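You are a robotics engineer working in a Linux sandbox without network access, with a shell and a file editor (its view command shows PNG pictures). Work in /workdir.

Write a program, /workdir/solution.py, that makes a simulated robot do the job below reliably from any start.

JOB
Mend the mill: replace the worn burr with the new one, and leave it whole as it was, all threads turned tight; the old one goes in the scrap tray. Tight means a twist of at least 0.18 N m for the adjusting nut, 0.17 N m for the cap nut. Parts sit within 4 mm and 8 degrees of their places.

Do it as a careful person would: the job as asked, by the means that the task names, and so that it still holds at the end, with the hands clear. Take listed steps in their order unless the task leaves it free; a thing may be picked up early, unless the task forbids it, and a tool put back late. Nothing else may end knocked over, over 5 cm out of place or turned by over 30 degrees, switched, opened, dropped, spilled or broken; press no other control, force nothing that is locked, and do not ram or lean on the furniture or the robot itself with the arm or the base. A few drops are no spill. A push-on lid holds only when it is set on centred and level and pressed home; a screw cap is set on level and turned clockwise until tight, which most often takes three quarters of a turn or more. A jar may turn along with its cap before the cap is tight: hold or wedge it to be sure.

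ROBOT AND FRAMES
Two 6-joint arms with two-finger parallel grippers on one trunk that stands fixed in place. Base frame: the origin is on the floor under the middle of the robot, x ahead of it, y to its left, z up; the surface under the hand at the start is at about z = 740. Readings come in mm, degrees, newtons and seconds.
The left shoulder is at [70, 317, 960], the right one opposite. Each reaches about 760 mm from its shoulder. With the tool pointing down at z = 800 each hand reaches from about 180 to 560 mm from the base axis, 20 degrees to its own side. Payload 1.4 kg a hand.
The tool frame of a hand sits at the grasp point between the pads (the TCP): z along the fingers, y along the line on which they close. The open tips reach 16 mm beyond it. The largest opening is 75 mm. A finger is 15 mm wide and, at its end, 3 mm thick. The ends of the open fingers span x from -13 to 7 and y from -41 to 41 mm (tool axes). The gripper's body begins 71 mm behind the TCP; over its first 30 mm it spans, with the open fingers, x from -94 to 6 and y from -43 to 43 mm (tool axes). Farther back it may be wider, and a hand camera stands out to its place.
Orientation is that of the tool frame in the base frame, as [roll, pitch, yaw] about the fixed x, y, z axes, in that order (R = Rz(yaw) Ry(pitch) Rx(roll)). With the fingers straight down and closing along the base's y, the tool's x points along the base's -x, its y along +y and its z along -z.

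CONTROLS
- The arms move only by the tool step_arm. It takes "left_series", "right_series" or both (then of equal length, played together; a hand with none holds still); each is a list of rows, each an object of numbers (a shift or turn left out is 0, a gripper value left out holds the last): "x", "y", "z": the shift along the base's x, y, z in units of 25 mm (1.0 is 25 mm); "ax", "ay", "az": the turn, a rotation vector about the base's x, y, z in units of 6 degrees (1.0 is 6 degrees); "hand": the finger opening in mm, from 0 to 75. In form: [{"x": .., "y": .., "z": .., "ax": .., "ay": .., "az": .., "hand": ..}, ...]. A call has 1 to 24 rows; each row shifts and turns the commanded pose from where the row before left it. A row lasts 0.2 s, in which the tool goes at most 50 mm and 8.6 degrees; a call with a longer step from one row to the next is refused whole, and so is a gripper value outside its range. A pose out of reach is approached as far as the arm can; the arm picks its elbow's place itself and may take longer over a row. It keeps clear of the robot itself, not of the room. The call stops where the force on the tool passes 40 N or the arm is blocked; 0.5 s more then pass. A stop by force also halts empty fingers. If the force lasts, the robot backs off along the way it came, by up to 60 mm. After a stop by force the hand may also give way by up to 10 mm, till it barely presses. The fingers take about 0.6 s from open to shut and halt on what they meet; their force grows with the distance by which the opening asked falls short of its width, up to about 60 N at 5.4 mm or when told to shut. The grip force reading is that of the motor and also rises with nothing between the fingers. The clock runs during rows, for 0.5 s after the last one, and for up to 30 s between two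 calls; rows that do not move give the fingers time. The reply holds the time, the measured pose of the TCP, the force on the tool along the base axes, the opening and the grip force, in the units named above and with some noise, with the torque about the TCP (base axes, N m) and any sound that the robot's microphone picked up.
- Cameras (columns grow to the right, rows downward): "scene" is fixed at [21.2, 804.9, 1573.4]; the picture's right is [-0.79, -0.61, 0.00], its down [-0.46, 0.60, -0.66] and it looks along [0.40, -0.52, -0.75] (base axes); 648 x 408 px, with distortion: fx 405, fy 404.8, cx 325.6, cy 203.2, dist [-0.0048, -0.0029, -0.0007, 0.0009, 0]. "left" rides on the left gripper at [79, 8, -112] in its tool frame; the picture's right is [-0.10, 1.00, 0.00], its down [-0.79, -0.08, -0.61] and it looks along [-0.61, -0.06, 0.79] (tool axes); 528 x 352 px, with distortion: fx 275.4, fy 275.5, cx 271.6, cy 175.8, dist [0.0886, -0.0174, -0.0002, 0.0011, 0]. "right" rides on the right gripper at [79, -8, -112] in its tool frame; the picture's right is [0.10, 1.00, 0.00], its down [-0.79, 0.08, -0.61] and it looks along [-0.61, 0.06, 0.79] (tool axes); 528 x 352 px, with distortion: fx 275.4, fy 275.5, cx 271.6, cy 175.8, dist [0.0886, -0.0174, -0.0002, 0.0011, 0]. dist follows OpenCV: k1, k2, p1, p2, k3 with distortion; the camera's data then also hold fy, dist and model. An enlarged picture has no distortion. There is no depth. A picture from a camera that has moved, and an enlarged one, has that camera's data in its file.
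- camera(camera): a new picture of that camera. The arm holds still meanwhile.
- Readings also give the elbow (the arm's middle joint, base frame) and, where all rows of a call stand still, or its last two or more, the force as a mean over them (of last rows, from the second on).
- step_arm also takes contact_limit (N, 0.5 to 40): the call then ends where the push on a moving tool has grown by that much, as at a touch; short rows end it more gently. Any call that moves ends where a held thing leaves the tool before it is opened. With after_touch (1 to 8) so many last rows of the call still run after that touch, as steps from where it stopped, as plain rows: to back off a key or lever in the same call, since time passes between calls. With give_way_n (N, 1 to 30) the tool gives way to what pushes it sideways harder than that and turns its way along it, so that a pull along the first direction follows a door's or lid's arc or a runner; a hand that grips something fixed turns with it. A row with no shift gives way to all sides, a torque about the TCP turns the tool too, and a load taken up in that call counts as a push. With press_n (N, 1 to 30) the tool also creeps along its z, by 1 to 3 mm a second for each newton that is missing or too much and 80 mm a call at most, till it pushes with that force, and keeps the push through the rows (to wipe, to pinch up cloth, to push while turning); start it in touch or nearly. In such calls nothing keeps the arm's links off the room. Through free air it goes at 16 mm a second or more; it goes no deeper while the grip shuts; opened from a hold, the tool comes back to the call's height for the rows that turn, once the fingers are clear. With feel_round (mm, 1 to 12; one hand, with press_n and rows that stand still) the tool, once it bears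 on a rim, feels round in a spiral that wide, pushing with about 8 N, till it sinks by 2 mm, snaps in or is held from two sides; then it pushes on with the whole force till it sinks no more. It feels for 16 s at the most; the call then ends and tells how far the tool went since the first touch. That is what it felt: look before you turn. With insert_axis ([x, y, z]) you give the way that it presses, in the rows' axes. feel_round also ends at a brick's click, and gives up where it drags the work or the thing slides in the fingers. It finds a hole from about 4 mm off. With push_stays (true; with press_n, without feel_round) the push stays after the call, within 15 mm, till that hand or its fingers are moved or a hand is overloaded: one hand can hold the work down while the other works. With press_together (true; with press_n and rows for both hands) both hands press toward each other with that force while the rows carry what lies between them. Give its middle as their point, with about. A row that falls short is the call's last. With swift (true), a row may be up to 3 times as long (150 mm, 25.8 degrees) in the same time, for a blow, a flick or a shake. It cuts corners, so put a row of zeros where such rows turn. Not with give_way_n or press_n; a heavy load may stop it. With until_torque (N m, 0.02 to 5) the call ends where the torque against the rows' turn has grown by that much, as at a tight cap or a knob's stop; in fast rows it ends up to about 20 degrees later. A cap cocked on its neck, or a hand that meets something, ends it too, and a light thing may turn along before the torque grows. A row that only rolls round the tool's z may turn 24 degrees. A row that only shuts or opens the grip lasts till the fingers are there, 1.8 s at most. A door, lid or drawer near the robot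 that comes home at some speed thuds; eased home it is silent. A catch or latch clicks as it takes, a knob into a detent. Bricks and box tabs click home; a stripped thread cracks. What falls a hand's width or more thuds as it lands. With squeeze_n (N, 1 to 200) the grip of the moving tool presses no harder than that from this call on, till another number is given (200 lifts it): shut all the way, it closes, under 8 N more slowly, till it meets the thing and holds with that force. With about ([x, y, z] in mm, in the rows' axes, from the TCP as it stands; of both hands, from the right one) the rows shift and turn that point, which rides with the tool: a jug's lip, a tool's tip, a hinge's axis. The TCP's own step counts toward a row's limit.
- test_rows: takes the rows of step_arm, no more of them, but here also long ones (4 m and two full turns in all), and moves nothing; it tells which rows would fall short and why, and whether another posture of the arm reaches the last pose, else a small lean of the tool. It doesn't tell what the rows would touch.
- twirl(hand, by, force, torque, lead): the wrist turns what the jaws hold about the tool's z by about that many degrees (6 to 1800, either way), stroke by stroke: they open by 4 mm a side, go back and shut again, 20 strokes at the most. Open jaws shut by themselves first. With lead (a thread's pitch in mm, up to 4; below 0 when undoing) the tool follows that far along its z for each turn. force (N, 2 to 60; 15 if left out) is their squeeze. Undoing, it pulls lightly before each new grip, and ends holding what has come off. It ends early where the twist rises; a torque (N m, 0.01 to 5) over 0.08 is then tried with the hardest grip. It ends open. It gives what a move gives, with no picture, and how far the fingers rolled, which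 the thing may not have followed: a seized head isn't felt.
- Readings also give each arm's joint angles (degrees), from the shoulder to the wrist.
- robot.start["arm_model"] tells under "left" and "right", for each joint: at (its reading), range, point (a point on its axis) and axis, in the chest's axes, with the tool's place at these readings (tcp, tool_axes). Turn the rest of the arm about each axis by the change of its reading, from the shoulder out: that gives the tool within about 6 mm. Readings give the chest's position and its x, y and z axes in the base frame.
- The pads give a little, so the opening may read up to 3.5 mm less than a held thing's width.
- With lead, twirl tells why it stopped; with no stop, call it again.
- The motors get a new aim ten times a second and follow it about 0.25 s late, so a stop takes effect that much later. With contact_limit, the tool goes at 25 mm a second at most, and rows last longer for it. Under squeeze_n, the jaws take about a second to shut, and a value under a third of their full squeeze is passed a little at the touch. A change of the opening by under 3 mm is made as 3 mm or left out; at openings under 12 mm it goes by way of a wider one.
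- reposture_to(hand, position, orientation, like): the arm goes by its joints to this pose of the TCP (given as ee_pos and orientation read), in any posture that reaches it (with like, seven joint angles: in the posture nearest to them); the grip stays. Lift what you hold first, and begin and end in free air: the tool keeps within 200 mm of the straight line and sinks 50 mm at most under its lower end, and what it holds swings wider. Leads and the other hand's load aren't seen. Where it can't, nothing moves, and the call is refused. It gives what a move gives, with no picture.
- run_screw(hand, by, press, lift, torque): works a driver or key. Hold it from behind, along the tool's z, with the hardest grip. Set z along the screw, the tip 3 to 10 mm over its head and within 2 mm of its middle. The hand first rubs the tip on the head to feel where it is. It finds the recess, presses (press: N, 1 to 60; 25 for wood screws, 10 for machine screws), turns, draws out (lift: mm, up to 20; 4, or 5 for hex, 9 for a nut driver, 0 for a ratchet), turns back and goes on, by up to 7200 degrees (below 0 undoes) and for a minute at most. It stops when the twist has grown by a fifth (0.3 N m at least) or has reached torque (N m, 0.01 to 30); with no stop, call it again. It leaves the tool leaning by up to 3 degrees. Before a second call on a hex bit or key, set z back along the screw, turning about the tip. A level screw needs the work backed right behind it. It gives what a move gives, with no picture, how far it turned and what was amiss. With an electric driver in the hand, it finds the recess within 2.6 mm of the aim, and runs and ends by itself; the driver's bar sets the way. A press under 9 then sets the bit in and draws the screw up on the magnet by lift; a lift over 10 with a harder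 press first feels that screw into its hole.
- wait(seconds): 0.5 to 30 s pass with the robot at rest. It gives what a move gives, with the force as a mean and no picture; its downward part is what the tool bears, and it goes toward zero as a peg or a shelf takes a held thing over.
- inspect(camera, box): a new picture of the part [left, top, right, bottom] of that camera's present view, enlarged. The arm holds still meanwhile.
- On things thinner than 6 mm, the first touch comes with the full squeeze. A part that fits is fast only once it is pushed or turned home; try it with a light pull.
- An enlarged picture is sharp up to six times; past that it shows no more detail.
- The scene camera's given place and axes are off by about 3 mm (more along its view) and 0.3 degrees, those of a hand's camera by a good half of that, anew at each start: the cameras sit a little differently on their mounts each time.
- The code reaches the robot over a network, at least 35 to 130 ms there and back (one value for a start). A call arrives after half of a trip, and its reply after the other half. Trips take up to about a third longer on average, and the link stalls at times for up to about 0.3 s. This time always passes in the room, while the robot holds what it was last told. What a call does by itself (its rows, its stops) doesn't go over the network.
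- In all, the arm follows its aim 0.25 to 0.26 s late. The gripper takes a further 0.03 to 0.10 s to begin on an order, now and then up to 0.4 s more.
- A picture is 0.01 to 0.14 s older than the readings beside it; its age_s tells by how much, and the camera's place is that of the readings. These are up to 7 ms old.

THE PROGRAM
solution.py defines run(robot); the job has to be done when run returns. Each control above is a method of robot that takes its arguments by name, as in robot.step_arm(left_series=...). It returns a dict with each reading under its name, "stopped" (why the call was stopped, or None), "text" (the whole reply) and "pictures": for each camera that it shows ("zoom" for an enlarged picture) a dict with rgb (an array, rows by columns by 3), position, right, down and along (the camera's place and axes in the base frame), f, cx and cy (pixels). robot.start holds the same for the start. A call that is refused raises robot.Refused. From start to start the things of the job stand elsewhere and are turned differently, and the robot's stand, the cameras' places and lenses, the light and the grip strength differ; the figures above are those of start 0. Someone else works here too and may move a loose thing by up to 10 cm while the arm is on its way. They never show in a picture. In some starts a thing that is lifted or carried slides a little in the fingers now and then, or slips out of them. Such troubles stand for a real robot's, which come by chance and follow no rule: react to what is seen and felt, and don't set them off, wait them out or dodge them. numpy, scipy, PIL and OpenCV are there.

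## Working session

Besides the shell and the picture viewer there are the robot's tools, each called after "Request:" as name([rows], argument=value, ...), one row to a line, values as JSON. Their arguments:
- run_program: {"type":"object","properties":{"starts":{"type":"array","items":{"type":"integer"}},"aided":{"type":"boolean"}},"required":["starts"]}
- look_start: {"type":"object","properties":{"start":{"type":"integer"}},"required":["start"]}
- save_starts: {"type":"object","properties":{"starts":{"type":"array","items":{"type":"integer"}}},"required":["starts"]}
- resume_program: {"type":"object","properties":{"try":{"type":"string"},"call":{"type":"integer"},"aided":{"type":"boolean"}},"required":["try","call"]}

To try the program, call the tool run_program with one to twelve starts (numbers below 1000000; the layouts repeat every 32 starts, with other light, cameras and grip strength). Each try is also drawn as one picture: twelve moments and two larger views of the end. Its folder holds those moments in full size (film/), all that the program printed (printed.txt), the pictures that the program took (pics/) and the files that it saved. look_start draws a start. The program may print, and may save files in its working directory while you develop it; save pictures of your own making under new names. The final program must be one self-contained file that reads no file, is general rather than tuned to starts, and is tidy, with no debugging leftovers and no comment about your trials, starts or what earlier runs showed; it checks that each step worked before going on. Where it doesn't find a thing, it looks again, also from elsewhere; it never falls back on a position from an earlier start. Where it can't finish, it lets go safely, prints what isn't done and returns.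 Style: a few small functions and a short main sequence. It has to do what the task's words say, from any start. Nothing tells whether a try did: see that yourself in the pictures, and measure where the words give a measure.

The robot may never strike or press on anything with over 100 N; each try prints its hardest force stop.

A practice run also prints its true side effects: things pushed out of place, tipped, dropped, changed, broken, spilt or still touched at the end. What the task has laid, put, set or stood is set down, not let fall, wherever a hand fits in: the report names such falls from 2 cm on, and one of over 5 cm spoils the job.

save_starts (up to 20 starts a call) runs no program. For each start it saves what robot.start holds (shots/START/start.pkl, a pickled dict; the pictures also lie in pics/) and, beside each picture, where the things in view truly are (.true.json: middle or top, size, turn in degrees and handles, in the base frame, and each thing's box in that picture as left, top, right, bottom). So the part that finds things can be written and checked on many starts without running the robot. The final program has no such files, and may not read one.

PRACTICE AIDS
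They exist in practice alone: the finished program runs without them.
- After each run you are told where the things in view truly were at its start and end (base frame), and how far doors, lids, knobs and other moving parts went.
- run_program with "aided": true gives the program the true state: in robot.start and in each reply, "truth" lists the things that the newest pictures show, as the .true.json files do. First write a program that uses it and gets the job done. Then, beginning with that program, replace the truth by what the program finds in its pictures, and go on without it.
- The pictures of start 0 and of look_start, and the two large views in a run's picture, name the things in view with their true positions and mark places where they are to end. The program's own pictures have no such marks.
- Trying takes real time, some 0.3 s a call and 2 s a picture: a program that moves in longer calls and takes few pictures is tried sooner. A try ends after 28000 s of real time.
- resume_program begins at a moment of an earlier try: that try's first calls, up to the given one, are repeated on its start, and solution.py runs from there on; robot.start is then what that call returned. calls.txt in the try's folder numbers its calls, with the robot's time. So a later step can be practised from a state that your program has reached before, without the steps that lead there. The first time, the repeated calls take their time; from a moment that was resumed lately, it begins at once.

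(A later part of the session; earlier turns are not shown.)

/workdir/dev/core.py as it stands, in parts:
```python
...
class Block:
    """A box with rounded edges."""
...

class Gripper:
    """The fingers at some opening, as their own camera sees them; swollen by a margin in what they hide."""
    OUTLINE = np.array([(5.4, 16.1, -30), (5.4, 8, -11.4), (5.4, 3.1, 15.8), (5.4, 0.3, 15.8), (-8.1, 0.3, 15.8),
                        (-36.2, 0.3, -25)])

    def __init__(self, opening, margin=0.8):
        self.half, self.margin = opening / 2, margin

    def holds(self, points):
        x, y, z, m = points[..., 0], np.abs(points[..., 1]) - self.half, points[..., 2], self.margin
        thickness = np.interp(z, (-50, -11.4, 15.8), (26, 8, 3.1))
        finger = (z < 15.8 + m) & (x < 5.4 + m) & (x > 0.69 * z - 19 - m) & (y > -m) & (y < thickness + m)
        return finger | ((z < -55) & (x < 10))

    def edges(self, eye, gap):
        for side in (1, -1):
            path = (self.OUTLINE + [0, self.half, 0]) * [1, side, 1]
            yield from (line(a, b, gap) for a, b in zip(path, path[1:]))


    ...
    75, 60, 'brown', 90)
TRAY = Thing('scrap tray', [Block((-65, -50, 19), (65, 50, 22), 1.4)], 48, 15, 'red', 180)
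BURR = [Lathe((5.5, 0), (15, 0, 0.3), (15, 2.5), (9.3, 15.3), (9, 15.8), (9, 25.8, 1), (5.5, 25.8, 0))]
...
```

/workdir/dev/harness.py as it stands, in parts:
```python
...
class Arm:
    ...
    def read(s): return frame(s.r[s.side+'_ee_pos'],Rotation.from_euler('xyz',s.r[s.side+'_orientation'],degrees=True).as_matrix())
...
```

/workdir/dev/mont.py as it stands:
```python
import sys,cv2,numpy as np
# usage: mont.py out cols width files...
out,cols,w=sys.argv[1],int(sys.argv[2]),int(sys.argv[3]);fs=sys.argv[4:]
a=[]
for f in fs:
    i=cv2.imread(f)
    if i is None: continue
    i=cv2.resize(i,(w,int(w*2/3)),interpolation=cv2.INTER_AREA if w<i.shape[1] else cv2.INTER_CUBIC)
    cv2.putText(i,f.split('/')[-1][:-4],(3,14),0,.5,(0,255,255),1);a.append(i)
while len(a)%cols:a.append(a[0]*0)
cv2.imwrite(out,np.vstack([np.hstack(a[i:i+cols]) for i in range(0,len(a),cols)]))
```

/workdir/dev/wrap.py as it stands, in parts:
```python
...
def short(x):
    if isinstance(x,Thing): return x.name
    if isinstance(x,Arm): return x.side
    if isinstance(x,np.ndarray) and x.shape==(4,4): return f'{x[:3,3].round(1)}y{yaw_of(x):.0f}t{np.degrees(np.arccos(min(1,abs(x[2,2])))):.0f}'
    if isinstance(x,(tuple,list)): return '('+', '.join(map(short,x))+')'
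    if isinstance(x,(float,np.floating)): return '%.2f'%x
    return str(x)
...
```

Request:
run_program(starts=[14], aided=true)

```text
start 14: the program ran to its end; ended at 1321 s after 1109 calls; force stops 0; side effects: none; picture: runs/028_start14/film.png
truly, at the start (base frame, mm): coffee mill middle [427.0, 182.0, 822.0], turned -64.0 degrees; grounds drawer middle [412.0, 175.0, 772.0], turned -64.0 degrees; burr middle [417.0, 31.0, 753.0], turned -149.0 degrees; copper hopper cover middle [427.0, 182.0, 865.0], turned -64.0 degrees; crank handle middle [446.0, 142.0, 901.0], turned -64.0 degrees; cap nut middle [427.0, 182.0, 903.0], turned -64.0 degrees; scrap top [524.0, -142.0, 744.0], turned 93.0 degrees; scrap tray middle [524.0, -142.0, 751.0], turned 93.0 degrees; leaflet middle [731.0, -34.0, 873.0], turned -83.0 degrees
truly, at the end (base frame, mm): coffee mill middle [427.0, 182.0, 822.0], turned -64.0 degrees; grounds drawer middle [413.0, 175.0, 772.0], turned -64.0 degrees; grinding ring middle [427.0, 182.0, 824.0], turned -64.0 degrees; burr middle [417.0, 31.0, 753.0], turned -149.0 degrees; spacer sleeve middle [352.0, 516.0, 744.0], turned -7.0 degrees; copper hopper cover middle [403.0, 427.0, 755.0], turned -26.0 degrees; adjusting nut middle [288.0, 27.0, 745.0], turned -25.0 degrees; cap nut middle [421.0, 317.0, 750.0], turned 28.0 degrees; worn burr middle [292.0, -55.0, 753.0], turned -103.0 degrees; scrap top [524.0, -142.0, 744.0], turned 93.0 degrees; scrap tray middle [524.0, -142.0, 751.0], turned 93.0 degrees; leaflet middle [731.0, -34.0, 873.0], turned -83.0 degrees
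/workdir/dev/core.py:831: RuntimeWarning: divide by zero encountered in scalar divide
  play = min(1, 0.8 / np.hypot(x, y))
Traceback (most recent call last):
  File "/workdir/dev/wrap.py", line 61, in go
    try: (main or core.run)(robot)
         ~~~~~~~~~~~~~~~~~~^^^^^^^
  File "/workdir/dev/core.py", line 1065, in run
    job.move(WORN, TRAY)
    ~~~~~~~~^^^^^^^^^^^^
  File "/workdir/dev/wrap.py", line 50, in f
    try: r=old(s,*a,**k)
           ~~~^^^^^^^^^^
  File "/workdir/dev/core.py", line 1057, in move
    raise Trouble(f'the {part.name} could not be moved')
core.Trouble: the worn burr could not be moved
```

```bash
cd /workdir; grep -v -E "twist|close_on|=> False F|^\S+ \S+ +=> None F" runs/028_start14/log.txt | cut -c1-135 | sed 's/  */ /g' | head -230
```

```text
#0 t0 survey
#0 t0 see gripF q1.00 [ 1.1 1.5 -0.7 0. 0. -0. ] n 124
#3 t4 see gripF q1.00 [ 2.5 1.2 -1. 0.1 0. -0. ] n 125
#7 t11 get_bearings
#9 t11 see mill q0.73 [ 25.2 -10.8 1.1 2.3 -3. 0.1] n 344
#10 t11 see millC q0.70 [-5.4 -5.6 0.4 2.3 -2.6 -0.1] n 421
#11 t11 see millC q0.68 [-0.1 -0.3 0.5 0.2 -0.4 0.1] n 424
#13 t11 see burr q0.86 [ 0.8 -0.8 -1.3 -0.3 -0.6 -0.1] n 138
#14 t11 see tray q1.00 [ 15.7 -18.8 -8.1 -0.2 -0.5 6.9] n 226
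#16 t22 see millC q0.67 [-1. -7.3 6.1 -1.4 -1.1 0.2] n 368
#19 t26 see millC q0.82 [-7.9 8.9 -1. 0.7 0.4 0.6] n 430
#22 t29 see millC q0.97 [ 0.4 4.4 -5.8 0.3 1. -0.1] n 33
#27 t34 get_bearings
#29 t34 see mill q0.85 [24.1 0.5 27.2 1.9 -3.5 26.8] n 392
#30 t34 see millC q0.80 [-9.1 -3.1 27.4 1.1 -3.8 2.8] n 398
#31 t34 see millC q0.79 [ 0.4 0.4 0.3 0.4 -0.4 0.2] n 369
#34 t40 see millC q0.00 [0. 0. 0. 0. 0. 0.] n 0
#37 t43 see millC q0.00 [0. 0. 0. 0. 0. 0.] n 0
#40 t45 see millC q0.00 [0. 0. 0. 0. 0. 0.] n 0
#44 t48 survey_crank
#48 t52 see millC q0.74 [-2.7 -1. 3.1 -0.6 -0.6 0.3] n 456
#49 t52 see crank q0.91 [ 0.9 -1.1 -0.2 0.1 -0.3 -6.1] n 117
#49 t52 move cap nut
#49 t52 plan cap nut None
#49 t52 => (left, [-3.6 0. 19.5]y180t15, [441.3 191.9 893. ]y-21t0, [440. 324. 740.]y-1t0, None)
#49 t52 take cap nut [441.3 191.9 893. ]y-21t0 [-3.6 0. 19.5]y180t15
#53 t59 see millC q0.91 [-2.2 0.7 2.6 0.1 -0. 0.2] n 268
#54 t59 see cap q0.90 [ 0.1 -0.3 -0.4 0.2 0.2 0. ] n 396
#60 t65 see millC q0.87 [-0.1 0.2 -0.2 -0.2 0.1 0.1] n 333
#61 t65 see cap q0.94 [0.5 0.1 0.1 0.1 0.1 0. ] n 387
#61 t65 unscrew cap nut -20.88 [-3.6 0. 19.5]y180t15
#98 t127 see millC q0.88 [ 0.7 0.7 0.2 -0.1 -0.1 0.1] n 341
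#99 t127 see cap q0.93 [ 0.1 -0. -0.1 0.1 0.1 -0. ] n 389
#138 t198 see millC q0.87 [ 0.2 -0.1 -0.2 -0.1 0. 0.1] n 342
#139 t198 see cap q0.95 [ 0.1 -0. -0.1 0.1 0.1 0. ] n 391
#184 t273 see millC q0.89 [-0.3 0.3 -0.2 0. -0. -0. ] n 335
#185 t273 see cap q0.93 [ 0.6 -0. 0. 0.2 0.3 0. ] n 389
#226 t342 draw_up cap nut
#226 t342 slide cap nut [441.3 191.9 899. ]y29t0 6 10
#229 t346 => (12.78, 5.22) F [ 0.5 -0.2 -0.8] [ 0. -0.03 -0.03] w 23.0
#229 t346 slide cap nut [441.3 191.9 899. ]y29t0 10 13.00
#230 t348 => (23.44, 0) F [ 5.4 -2.4 -0.3] [ 0.05 -0.02 0.03] w 23.0
#232 t348 see cap q0.86 [-0.1 -0. 0. -0.1 0.1 0. ] n 281
#232 t348 see cap q0.86 [ -2.5 -3.4 -0.5 -1.1 -10.3 0. ] n 281
#232 t348 => True
#232 t348 set_down cap nut [440. 324. 740.]y-1t0
#236 t354 see cap q0.77 [-0. 0. 0. 0. -0. 0.] n 280
#236 t354 see cap q0.76 [-0.1 0.5 0.2 0.2 -0.2 0. ] n 280
#240 t360 slide cap nut [440. 324. 740.]y-1t0 -5 -25
#246 t366 => (-3.77, 14.17) F [-7.5 -1. 7.4] [-0.01 -0.01 -0.02] w 23.0
#247 t367 let_go cap nut {<core.Thing object at 0x7f83a83b56a0>: array([[ 0.91, -0.41, 0. , 441.29],
 [ 0.41, 0.91, 0. , 191.86],
 [ 0. , 0. , 1. , 740. ],
 [ 0. , 0. , 0. , 1. ]]), <core.Thing object at 0x7f83a848c410>: array([[ 1. , 0. , 0. , 431.48],
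 [ -0. , 1. , 0. , 34.62],
 [ 0. , 0. , 1. , 731.22],
 [ 0. , 0. , 0. , 1. ]]), <core.Thing object at 0x7f83a848c190>: array([[ -0.02, -1. , 0. , 536.4 ],
 [ 1. , -0.02, 0. , -146.23],
 [ 0. , 0. , 1. , 731.9 ],
 [ 0. , 0. , 0. , 1. ]])}
#250 t370 see cap q0.79 [-0.3 0.2 0.9 0.3 0.4 0. ] n 371
#250 t370 move crank
#250 t370 plan crank None
#250 t370 => (left, [-3.6 0. 18.5]y180t15, [441.3 191.9 882.5]y-66t10, [344. 84. 740.]y-68t0, None)
#250 t370 take crank [441.3 191.9 882.5]y-66t10 [-3.6 0. 18.5]y180t15
#250 t370 swing_crank -66.10
#250 t370 survey_crank
#254 t374 see millC q0.78 [-2.5 -0.9 0.8 -0.2 -0.2 -0.3] n 486
#255 t374 see crank q0.90 [ 0.2 0.1 -0.1 0.2 -0. 0. ] n 147
#259 t380 see millC q0.88 [-2.2 -0.3 -0.1 -0.2 -0.1 0.3] n 41
#265 t389 survey_crank
#269 t392 see millC q0.76 [ 0.1 0.7 0.2 -0.3 -0.4 -0.3] n 492
#270 t392 see crank q0.89 [ 0.1 0.1 -0.1 0.1 -0. -0. ] n 148
#274 t399 see millC q0.89 [-0.4 0.8 0.8 0.1 -0.2 -0.1] n 422
#275 t399 see crank q0.92 [-0.2 0. 0.2 -0.1 0.1 -0. ] n 273
#281 t405 see millC q0.86 [-0.7 -0.8 0.1 -0. -0. -0.1] n 400
#282 t405 see crank q0.95 [ 0.4 -0.1 -0.2 0.1 -0.1 0.1] n 296
#286 t410 draw_up crank
#286 t410 slide crank [441.1 192.3 883.1]y-64t0 6 10
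#289 t414 => (10.98, 7.02) F [-0.6 0.2 -3. ] [ 0.05 -0.08 0.02] w 18.4
#289 t414 slide crank [441.1 192.3 883.1]y-64t0 10 28.85
#291 t417 => (31.51, 0) F [ 0.7 0.6 -3.3] [ 0.03 -0.02 0.01] w 18.4
#293 t418 see crank q0.94 [ 0.4 0. -0.1 -0. -0.3 0.3] n 237
#293 t418 see crank q0.94 [ 0.4 0. -0.1 -0. -0.3 0.3] n 237
#293 t418 => True
#293 t418 set_down crank [344. 84. 740.]y-68t0
#297 t423 see crank q0.94 [ 0.6 0.3 0.1 -0. -0.3 0.2] n 235
#297 t423 see crank q0.94 [ 0.6 0.3 0.2 -0. -12.2 0.2] n 235
#300 t427 slide crank [344. 84. 740.]y-68t0 -5 -25
#306 t434 => (-1.94, 15.57) F [-0.3 0.2 9.3] [ 0.04 0.18 -0.03] w 18.4
#307 t434 let_go crank {<core.Thing object at 0x7f83a83b56a0>: array([[ 0.91, -0.41, 0. , 441.29],
 [ 0.41, 0.91, 0. , 191.86],
 [ 0. , 0. , 1. , 740. ],
 [ 0. , 0. , 0. , 1. ]]), <core.Thing object at 0x7f83a848c410>: array([[ 1. , 0. , 0. , 431.48],
 [ -0. , 1. , 0. , 34.62],
 [ 0. , 0. , 1. , 731.22],
 [ 0. , 0. , 0. , 1. ]]), <core.Thing object at 0x7f83a848c190>: array([[ -0.02, -1. , 0. , 536.4 ],
 [ 1. , -0.02, 0. , -146.23],
 [ 0. , 0. , 1. , 731.9 ],
 [ 0. , 0. , 0. , 1. ]]), <core.Thing object at 0x7f83a8400b50>: array([[ 1. , 0.01, 0.01, 441.38],
 [ -0.01, 1. , -0. , 324.82],
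 [ -0.01, 0. , 1. , 737.96],
 [ 0. , 0. , 0. , 1. ]])}
#310 t437 see crank q0.94 [ 0.6 0.4 0.5 0.1 -0.3 -0.1] n 274
#310 t437 move cover
#310 t437 plan cover None
#310 t437 => (left, [-3.6 0. 37.5]y180t15, [441.3 191.9 850. ]y-21t0, [424. 436. 740.]y18t0, None)
#310 t437 take cover [441.3 191.9 850. ]y-21t0 [-3.6 0. 37.5]y180t15
#314 t442 see millC q0.90 [ 0.9 1.2 -0.3 0. -0.1 0.3] n 330
#315 t442 see cover q0.94 [-0. 0. -0.1 0.1 -0.3 -0. ] n 370
#318 t446 see millC q0.87 [-0.2 -1.3 -0.5 -0.1 -0.1 -0.1] n 430
#319 t446 see cover q0.90 [ 0. 0. 0.1 -0.1 0.1 0. ] n 343
#327 t454 draw_up cover
#327 t454 slide cover [441.3 191.9 850. ]y-21t0 6 10
#330 t458 => (16.28, 1.72) F [-0.4 0. -2.5] [ 0. 0. -0.02] w 20.8
#330 t458 slide cover [441.3 191.9 850. ]y-21t0 10 61.97
#335 t465 => (66.17, 0.11) F [ 6.4 -1.3 -0.3] [-0.02 -0.01 -0.06] w 20.8
#337 t466 see cover q0.88 [ 0.5 -0.1 0.4 0. -0. -0. ] n 333
#337 t466 see cover q0.87 [ 0.5 -0.1 0.4 0. -0. -0. ] n 333
#337 t466 => True
#337 t466 set_down cover [424. 436. 740.]y18t0
#341 t472 see cover q0.87 [-0.2 0.2 0.5 0.1 -0.1 -0. ] n 330
#341 t472 see cover q0.88 [-0.1 0.2 0.5 0.1 11.9 -0. ] n 330
#342 t475 slide cover [424. 436. 740.]y18t0 -5 -25
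#348 t481 => (-3.89, 13.88) F [-3.2 -0.9 12.7] [-0.08 0.09 -0.06] w 20.8
#349 t482 let_go cover {<core.Thing object at 0x7f83a83b56a0>: array([[ 0.91, -0.41, 0. , 441.29],
 [ 0.41, 0.91, 0. , 191.86],
 [ 0. , 0. , 1. , 740. ],
 [ 0. , 0. , 0. , 1. ]]), <core.Thing object at 0x7f83a848c410>: array([[ 1. , 0. , 0. , 431.48],
 [ -0. , 1. , 0. , 34.62],
 [ 0. , 0. , 1. , 731.22],
 [ 0. , 0. , 0. , 1. ]]), <core.Thing object at 0x7f83a848c190>: array([[ -0.02, -1. , 0. , 536.4 ],
 [ 1. , -0.02, 0. , -146.23],
 [ 0. , 0. , 1. , 731.9 ],
 [ 0. , 0. , 0. , 1. ]]), <core.Thing object at 0x7f83a8400b50>: array([[ 1. , 0.01, 0.01, 441.38],
 [ -0.01, 1. , -0. , 324.82],
 [ -0.01, 0. , 1. , 737.96],
 [ 0. , 0. , 0. , 1. ]]), <core.Thing object at 0x7f83a89f99d0>: array([[ 0.37, 0.93, -0. , 347.12],
 [ -0.93, 0.37, 0. , 82.03],
 [ 0. , 0. , 1. , 739.45],
 [ 0. , 0. , 0. , 1. ]])}
#352 t485 see cover q0.94 [ 1.6 2.7 1.6 0.5 0.1 -0. ] n 417
#352 t485 move adjusting nut
#352 t485 plan adjusting nut None
#352 t485 => (left, [-3.6 0. 17.8]y180t15, [441.3 191.9 853. ]y-21t0, [296. 36. 740.]y-54t0, None)
#352 t485 take adjusting nut [441.3 191.9 853. ]y-21t0 [-3.6 0. 17.8]y180t15
#356 t491 see millC q0.89 [-1.8 -0.5 -0.2 -0. 0.2 -0.1] n 278
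#357 t491 see nut q0.89 [ 0.5 -0. -0.6 -0.1 -0.1 0. ] n 222
#360 t495 see millC q0.90 [ 0.8 -0.1 0. 0. -0.1 0.2] n 280
#361 t495 see nut q0.91 [ 0.1 -0. -0.1 -0. -0.1 0. ] n 222
#361 t495 unscrew adjusting nut -20.70 [-3.6 0. 17.8]y180t15
#392 t553 see millC q0.87 [ 0. -0.1 0.1 0. 0. 0.1] n 274
#393 t553 see nut q0.94 [ 0.7 -0.1 0.1 -0. -0.2 0. ] n 223
#426 t618 see millC q0.89 [ 0.3 0.3 -0.1 0.1 -0. 0.1] n 271
#427 t618 see nut q0.92 [ 0.1 0. -0.1 0. -0.1 -0. ] n 224
#458 t681 see millC q0.90 [-0.4 -0.3 -0. 0. 0. -0.1] n 270
#459 t681 see nut q0.96 [ 0.3 -0. 0. 0.1 0. 0. ] n 224
#486 t740 draw_up adjusting nut
#486 t740 slide adjusting nut [441.3 191.9 862. ]y29t0 6 10
#489 t744 => (14.96, 3.04) F [ 5.4 -1.8 -0.4] [ 0.01 0.06 -0.06] w 30.8
#489 t744 slide adjusting nut [441.3 191.9 862. ]y29t0 10 50.00
#493 t750 => (51.82, 3.14) F [ 5.4 -3.3 0.2] [ 0.07 0.02 -0.01] w 30.8
#495 t751 see nut q0.90 [ 0.1 -0. -0.1 -0. -0.1 -0. ] n 178
#495 t751 see nut q0.90 [ 0.7 -2. -1.1 -0.7 11.3 -0. ] n 179
#495 t751 => True
#495 t751 set_down adjusting nut [296. 36. 740.]y-54t0
#499 t758 see nut q0.90 [ 0.5 0.1 -0.1 0. 0.1 -0. ] n 180
#499 t758 see nut q0.90 [ 0.5 0.1 -0.3 0. 12.1 -0. ] n 180
#500 t760 slide adjusting nut [296. 36. 740.]y-54t0 -5 -25
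#506 t766 => (-0.92, 15.37) F [-3.7 3.8 13. ] [-0.06 0.16 0. ] w 30.8
#507 t768 let_go adjusting nut {<core.Thing object at 0x7f83a83b56a0>: array([[ 0.91, -0.41, 0. , 441.29],
 [ 0.41, 0.91, 0. , 191.86],
 [ 0. , 0. , 1. , 740. ],
 [ 0. , 0. , 0. , 1. ]]), <core.Thing object at 0x7f83a848c410>: array([[ 1. , 0. , 0. , 431.48],
 [ -0. , 1. , 0. , 34.62],
 [ 0. , 0. , 1. , 731.22],
 [ 0. , 0. , 0. , 1. ]]), <core.Thing object at 0x7f83a848c190>: array([[ -0.02, -1. , 0. , 536.4 ],
 [ 1. , -0.02, 0. , -146.23],
 [ 0. , 0. , 1. , 731.9 ],
 [ 0. , 0. , 0. , 1. ]]), <core.Thing object at 0x7f83a8400b50>: array([[ 1. , 0.01, 0.01, 441.38],
 [ -0.01, 1. , -0. , 324.82],
 [ -0.01, 0. , 1. , 737.96],
 [ 0. , 0. , 0. , 1. ]]), <core.Thing object at 0x7f83a89f99d0>: array([[ 0.37, 0.93, -0. , 347.12],
 [ -0.93, 0.37, 0. , 82.03],
 [ 0. , 0. , 1. , 739.45],
 [ 0. , 0. , 0. , 1. ]]), <core.Thing object at 0x7f83a89f96a0>: array([[ 0.95, -0.3 , 0. , 424.32],
 [ 0.3 , 0.95, -0.01, 439.83],
 [ -0. , 0.01, 1. , 738.39],
 [ 0. , 0. , 0. , 1. ]])}
#510 t770 see nut q0.92 [ 0.2 0. 1.2 -0.1 -0.2 -0. ] n 236
#510 t770 move spacer
#510 t770 plan spacer None
#510 t770 => (left, [-3.6 0. 17.8]y180t15, [441.3 191.9 844. ]y-21t0, [376. 532. 740.]y34t0, None)
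#510 t770 take spacer [441.3 191.9 844. ]y-21t0 [-3.6 0. 17.8]y180t15
#514 t775 see millC q0.85 [ 0.9 0.5 0.2 0. -0.1 0.1] n 299
#515 t775 see spacer q0.93 [-0.5 0. 0.9 0.2 -0. -0. ] n 161
#522 t782 see millC q0.88 [-0.7 -1.1 -0.5 0.1 0. -0. ] n 297
#523 t782 see spacer q0.91 [ 0.1 0.1 -0.4 -0.3 -0.4 0. ] n 160
#525 t785 draw_up spacer
#525 t785 slide spacer [441. 192.1 844.5]y-21t0 6 10
#528 t789 => (14.41, 3.59) F [ 1.2 -0.9 -1.6] [-0.07 -0.04 -0.02] w 16.8
#528 t789 slide spacer [441. 192.1 844.5]y-21t0 10 67.53
#534 t798 => (72.79, 3.20) F [ 1. 0.2 -2.1] [ 0.01 -0.05 0.01] w 16.8
#536 t799 see spacer q0.98 [ 0. 0. -0. -0.1 -0.1 -0. ] n 107
#536 t799 see spacer q0.99 [ 0.6 1. -0.3 -1.1 -1.4 -0. ] n 107
#536 t799 => True
#536 t799 set_down spacer [376. 532. 740.]y34t0
#540 t805 see spacer q0.90 [-0.6 0.3 0.1 0.7 -0.1 -0. ] n 108
#540 t805 see spacer q0.90 [-0.6 0.3 0.1 0.8 -0.1 -0. ] n 108
#541 t807 slide spacer [376. 532. 740.]y34t0 -5 -25
#547 t813 => (-3.67, 13.69) F [-3.2 -2.4 11.6] [-0.04 -0.09 0. ] w 16.8
#548 t814 let_go spacer {<core.Thing object at 0x7f83a83b56a0>: array([[ 0.91, -0.41, 0. , 441.29],
 [ 0.41, 0.91, 0. , 191.86],
 [ 0. , 0. , 1. , 740. ],
 [ 0. , 0. , 0. , 1. ]]), <core.Thing object at 0x7f83a848c410>: array([[ 1. , 0. , 0. , 431.48],
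 [ -0. , 1. , 0. , 34.62],
 [ 0. , 0. , 1. , 731.22],
 [ 0. , 0. , 0. , 1. ]]), <core.Thing object at 0x7f83a848c190>: array([[ -0.02, -1. , 0. , 536.4 ],
 [ 1. , -0.02, 0. , -146.23],
 [ 0. , 0. , 1. , 731.9 ],
 [ 0. , 0. , 0. , 1. ]]), <core.Thing object at 0x7f83a8400b50>: array([[ 1. , 0.01, 0.01, 441.38],
 [ -0.01, 1. , -0. , 324.82],
 [ -0.01, 0. , 1. , 737.96],
 [ 0. , 0. , 0. , 1. ]]), <core.Thing object at 0x7f83a89f99d0>: array([[ 0.37, 0.93, -0. , 347.12],
 [ -0.93, 0.37, 0. , 82.03],
 [ 0. , 0. , 1. , 739.45],
 [ 0. , 0. , 0. , 1. ]]), <core.Thing object at 0x7f83a89f96a0>: array([[ 0.95, -0.3 , 0. , 424.32],
 [ 0.3 , 0.95, -0.01, 439.83],
 [ -0. , 0.01, 1. , 738.39],
 [ 0. , 0. , 0. , 1. ]]), <core.Thing object at 0x7f83a8488170>: array([[ 0.59, 0.81, -0. , 296.34],
```

```bash
cd /workdir; sed -i "s/    if isinstance(x,Arm): return x.side/    if isinstance(x,Arm): return x.side\n    if isinstance(x,dict): return '{}'/" dev/wrap.py; awk '/move worn/{p=1} p' runs/028_start14/log.txt | grep '^#\|STOP\|SOUND' | grep -v -E "twist|close_on|=> False F|=> None F" | cut -c1-110 | sed 's/  */ /g' | head -48; cat runs/028_start14/printed.txt | head
```

```text
#551 t817 move worn burr scrap tray
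#551 t817 plan worn burr scrap tray
#554 t822 => (left, [-3.6 0. 33.5]y180t15, [441.3 191.9 818. ]y-21t0, [296. -44. 740.]y-60t0, None)
#557 t825 take worn burr [441.3 191.9 818. ]y-21t0 [-3.6 0. 33.5]y180t15
#561 t830 see millC q0.84 [-0.1 -0.4 0.2 0. -0. -0.2] n 262
#562 t830 see burr q0.86 [-0.8 0.1 1.9 0.2 -0.5 -0. ] n 99
#566 t834 see millC q0.88 [-0.1 0.1 -0.1 0.1 0. 0.1] n 288
#567 t834 see burr q0.85 [-0.2 -0.1 -0.7 -0.4 -0.2 -0. ] n 143
#574 t842 draw_up worn burr
#574 t842 slide worn burr [440.4 192.1 819.3]y-21t0 6 10
#577 t845 => (14.98, 3.02) F [ 1.8 0.1 -2. ] [ 0. -0.01 -0.03] w 16.6
#577 t845 slide worn burr [440.4 192.1 819.3]y-21t0 10 92.73
#585 t857 => (94.23, 1.13) F [-0.1 0.3 -2.6] [-0.01 0. 0.03] w 16.6
#587 t858 see burr q0.93 [ 0. -0. -0. 0. 0. 0.] n 163
#587 t858 see burr q0.92 [ 1.1 0. -0.4 0.3 -11.5 0. ] n 164
#587 t858 => True
#587 t858 set_down worn burr [296. -44. 740.]y-60t0
#591 t864 see burr q0.96 [ 0.7 0.2 -0. -0. -0.2 0. ] n 164
#591 t864 see burr q0.96 [ 0.7 0.2 -0. -0. -0.2 0. ] n 164
#593 t867 slide worn burr [296. -44. 740.]y-60t0 -5 -25
#598 t872 => (2.76, 15.18) F [-2.1 1.1 7.6] [ 0.04 0.07 -0.05] w 16.6
#599 t873 let_go worn burr {<core.Thing object at 0x7f83a83b56a0>: array([[ 0.91, -0.41, 0. , 441.29],
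#602 t876 see burr q0.91 [ 0.7 0.7 0.9 -0.1 -0.4 0. ] n 227
#602 t876 plan worn burr scrap tray
#611 t896 => (left, [-3.6 0. 33.5]y180t15, [296.3 -44.6 744.2]y-60t0, [296. -44. 740.]y-60t0, None)
#614 t898 take worn burr [296.3 -44.6 744.2]y-60t0 [-3.6 0. 33.5]y180t15
#618 t905 see burr q0.86 [ 0.2 -2.1 -0.2 -0.1 -0. 0. ] n 192
#625 t912 see burr q0.90 [-0.4 0.9 -0.1 -0. -0.1 0. ] n 244
#627 t914 draw_up worn burr
#627 t914 slide worn burr [295.1 -45. 743.9]y-60t0 6 10
#630 t918 => (16.05, 1.95) F [ 0.4 -0.3 -1.9] [-0.03 0. 0.01] w 16.6
#632 t920 see burr q0.97 [-0. 0. 0. -0. -0. 0.] n 172
#632 t920 see burr q0.97 [ -0.1 -0.5 0.5 -0.1 -12.2 0. ] n 172
#632 t920 => True
#632 t920 set_down worn burr [296. -44. 740.]y-60t0
#636 t925 see burr q0.92 [ 0.2 -0.2 0.4 0.3 -0. 0. ] n 171
#636 t925 see burr q0.95 [ 0.2 -0.2 0.5 0.2 -12. 0. ] n 172
#639 t929 slide worn burr [296. -44. 740.]y-60t0 -5 -25
#644 t934 => (2.88, 14.64) F [-0.3 -1. 6.9] [-0.06 0.13 -0.02] w 16.6
#645 t935 let_go worn burr {<core.Thing object at 0x7f83a83b56a0>: array([[ 0.91, -0.41, 0. , 441.29],
#648 t938 see burr q0.90 [-0. 0. 0.1 -0. -0.1 0. ] n 224
#648 t938 plan worn burr scrap tray
#657 t958 => (left, [-3.6 0. 33.5]y180t15, [295.3 -46.3 744.3]y-60t1, [296. -44. 740.]y-60t0, None)
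#660 t960 take worn burr [295.3 -46.3 744.3]y-60t1 [-3.6 0. 33.5]y180t15
#664 t967 see burr q0.89 [-0.2 0.6 -0.5 -0.1 0.1 -0. ] n 195
#672 t974 see burr q0.91 [-0.1 0.6 -0.1 -0. -0.1 0. ] n 245
#674 t977 draw_up worn burr
#674 t977 slide worn burr [296.2 -45.4 743.7]y-60t0 6 10
/workdir/dev/core.py:831: RuntimeWarning: divide by zero encountered in scalar divide
  play = min(1, 0.8 / np.hypot(x, y))
Traceback (most recent call last):
  File "/workdir/dev/wrap.py", line 61, in go
    try: (main or core.run)(robot)
         ~~~~~~~~~~~~~~~~~~^^^^^^^
  File "/workdir/dev/core.py", line 1065, in run
    job.move(WORN, TRAY)
    ~~~~~~~~^^^^^^^^^^^^
  File "/workdir/dev/wrap.py", line 50, in f
```

```bash
cd /workdir; tail -1 runs/028_start14/log.txt; python3 - <<'E'
s=open('dev/core.py').read()
def rep(a,b,n=1):
    global s
    assert s.count(a)==n,(a,s.count(a))
    s=s.replace(a,b)
rep('''class Gripper:
''','''class Rim(Block):
    """The upper edge of a box that is open at the top."""

    def holds(self, points):
        return super().holds(points) & (np.abs(points - self.at) > self.half - 4)[..., :2].any(-1)


class Gripper:
''')
rep("[Block((-65, -50, 19)","[Rim((-65, -50, 19)")
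rep("play = min(1, 0.8 / np.hypot(x, y))","play = 0.8 / max(np.hypot(x, y), 0.8)")
open('dev/core.py','w').write(s)
E
cd runs/028_start14; python3 ../../dev/mont.py /tmp/m.png 4 490 v0013* v0014* v0562* v0567* v0587_*_burr.jpg v0602* v0618*
```

```text
#934 t1320  END real 727s cpu 103s
```

View /tmp/m.png

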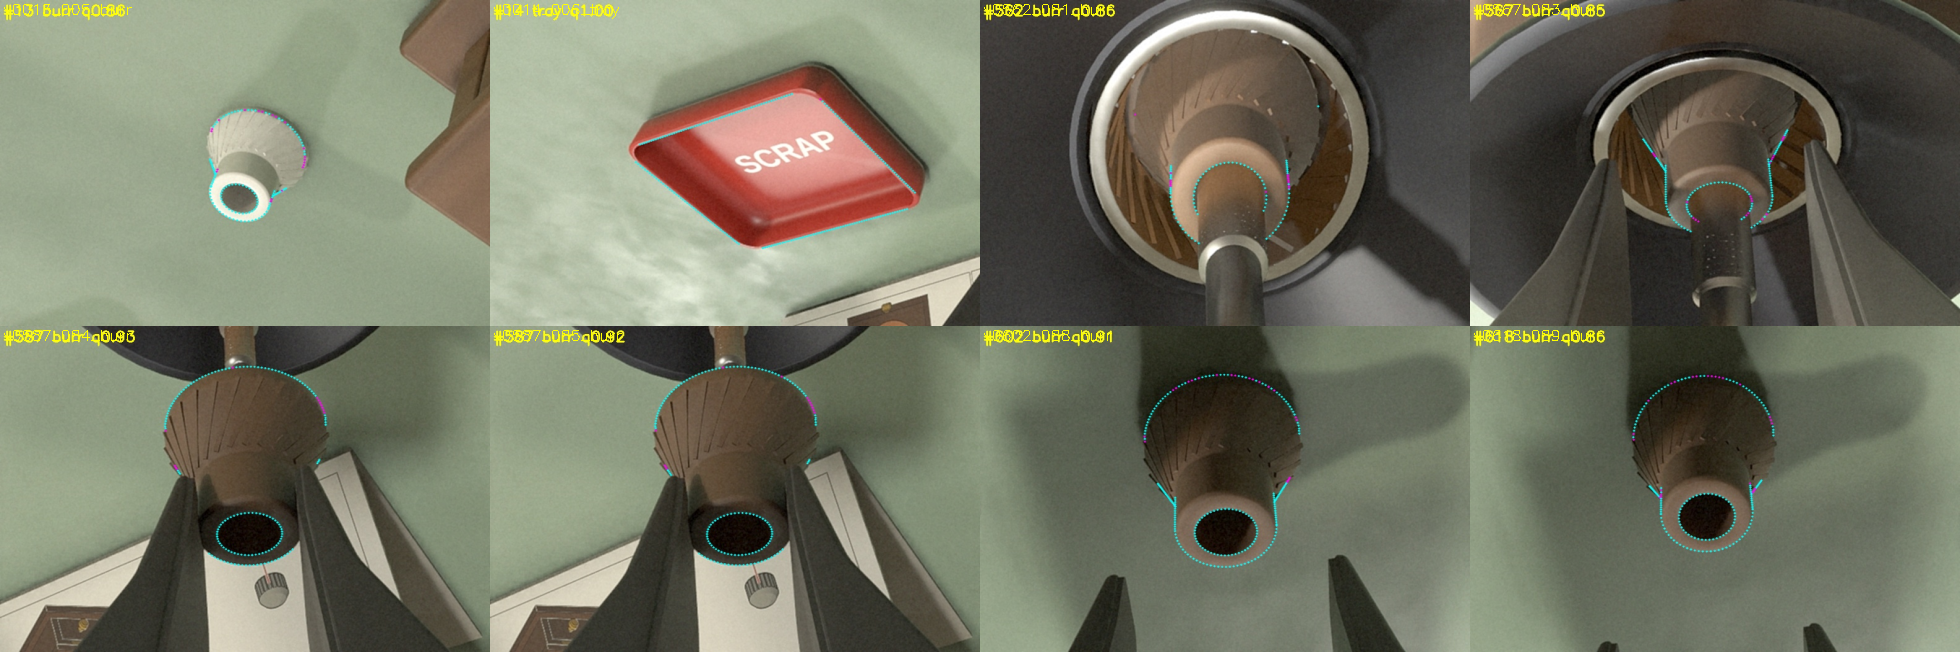

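Request:
run_program(starts=[14,9], aided=true)

```text
start 14: the program ran to its end; ended at 1296 s after 988 calls; force stops 0; side effects: none; picture: runs/029_start14/film.png
truly, at the start (base frame, mm): coffee mill middle [427.0, 182.0, 822.0], turned -64.0 degrees; grounds drawer middle [412.0, 175.0, 772.0], turned -64.0 degrees; burr middle [417.0, 31.0, 753.0], turned -149.0 degrees; copper hopper cover middle [427.0, 182.0, 865.0], turned -64.0 degrees; crank handle middle [446.0, 142.0, 901.0], turned -64.0 degrees; cap nut middle [427.0, 182.0, 903.0], turned -64.0 degrees; scrap top [524.0, -142.0, 744.0], turned 93.0 degrees; scrap tray middle [524.0, -142.0, 751.0], turned 93.0 degrees; leaflet middle [731.0, -34.0, 873.0], turned -83.0 degrees
truly, at the end (base frame, mm): coffee mill middle [427.0, 182.0, 822.0], turned -64.0 degrees; grounds drawer middle [413.0, 175.0, 772.0], turned -64.0 degrees; grinding ring middle [427.0, 183.0, 824.0], turned -64.0 degrees; burr middle [417.0, 31.0, 753.0], turned -149.0 degrees; spacer sleeve middle [351.0, 516.0, 744.0], turned -7.0 degrees; copper hopper cover middle [403.0, 429.0, 755.0], turned -26.0 degrees; crank handle middle [353.0, 33.0, 760.0], turned -66.0 degrees; adjusting nut middle [288.0, 26.0, 745.0], turned -29.0 degrees; cap nut middle [421.0, 318.0, 750.0], turned -73.0 degrees; worn burr middle [319.0, 135.0, 753.0], turned -79.0 degrees; scrap top [524.0, -142.0, 744.0], turned 93.0 degrees; scrap tray middle [524.0, -142.0, 751.0], turned 93.0 degrees
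Another go: the worn burr does not come to stand.
Another go: the worn burr does not come to stand.
Another go: the worn burr does not come to stand.
Another go: the worn burr does not come to stand.
Another go: the worn burr does not come to stand.
Another go: the worn burr does not come to stand.
Another go: the worn burr does not come to stand.
Traceback (most recent call last):
  File "/workdir/dev/wrap.py", line 62, in go
    try: (main or core.run)(robot)
         ~~~~~~~~~~~~~~~~~~^^^^^^^
  File "/workdir/dev/core.py", line 1072, in run
    job.move(WORN, TRAY)
    ~~~~~~~~^^^^^^^^^^^^
  File "/workdir/dev/wrap.py", line 51, in f
    try: r=old(s,*a,**k)
           ~~~^^^^^^^^^^
  File "/workdir/dev/core.py", line 1064, in move
    raise Trouble(f'the {part.name} could not be moved')
core.Trouble: the worn burr could not be moved

start 9: the program ran to its end; ended at 1804 s after 1326 calls; force stops 0; side effects: none; picture: runs/029_start9/film.png
truly, at the start (base frame, mm): coffee mill middle [340.0, -66.0, 822.0], turned -114.0 degrees; grounds drawer middle [325.0, -59.0, 772.0], turned -114.0 degrees; burr middle [454.0, -131.0, 753.0], turned 11.0 degrees; copper hopper cover middle [340.0, -66.0, 865.0], turned -114.0 degrees; crank handle middle [321.0, -106.0, 901.0], turned -114.0 degrees; cap nut middle [340.0, -66.0, 903.0], turned -114.0 degrees; scrap top [233.0, -389.0, 744.0], turned -135.0 degrees; scrap tray middle [233.0, -389.0, 751.0], turned -135.0 degrees; leaflet middle [667.0, -253.0, 873.0], turned -127.0 degrees
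truly, at the end (base frame, mm): coffee mill middle [340.0, -66.0, 822.0], turned -114.0 degrees; grounds drawer middle [325.0, -59.0, 772.0], turned -114.0 degrees; grinding ring middle [340.0, -66.0, 824.0], turned -114.0 degrees; burr middle [340.0, -66.0, 831.0], turned 41.0 degrees; copper hopper cover middle [414.0, -403.0, 755.0], turned 174.0 degrees; crank handle middle [388.0, -262.0, 760.0], turned -175.0 degrees; adjusting nut middle [340.0, -66.0, 858.0], turned -158.0 degrees; cap nut middle [416.0, -196.0, 750.0], turned -57.0 degrees; worn burr middle [237.0, -394.0, 757.0], turned 155.0 degrees; scrap top [233.0, -389.0, 744.0], turned -135.0 degrees; scrap tray middle [233.0, -389.0, 751.0], turned -135.0 degrees; leaflet middle [667.0, -253.0, 873.0], turned -127.0 degrees
Another go: the new burr is not where it should be.
Another go: stopped in row 4 (right hand): the held thing left the tool; the commanded pose is now the measured one.
Another go: the cover cannot be aimed at the shaft.
Another go: the cover cannot be aimed at the shaft.
Another go: the cover cannot be aimed at the shaft.
Another go: the cover cannot be aimed at the shaft.
Another go: the cover cannot be aimed at the shaft.
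Another go: the cover cannot be aimed at the shaft.
Another go: the cover cannot be aimed at the shaft.
Another go: stopped in row 4 (right hand): the held thing left the tool; the commanded pose is now the measured one.
Traceback (most recent call last):
  File "/workdir/dev/wrap.py", line 62, in go
    try: (main or core.run)(robot)
         ~~~~~~~~~~~~~~~~~~^^^^^^^
  File "/workdir/dev/core.py", line 1074, in run
    job.move(part, MILL)
    ~~~~~~~~^^^^^^^^^^^^
  File "/workdir/dev/wrap.py", line 51, in f
    try: r=old(s,*a,**k)
           ~~~^^^^^^^^^^
  File "/workdir/dev/core.py", line 1064, in move
    raise Trouble(f'the {part.name} could not be moved')
core.Trouble: the cover could not be moved
```

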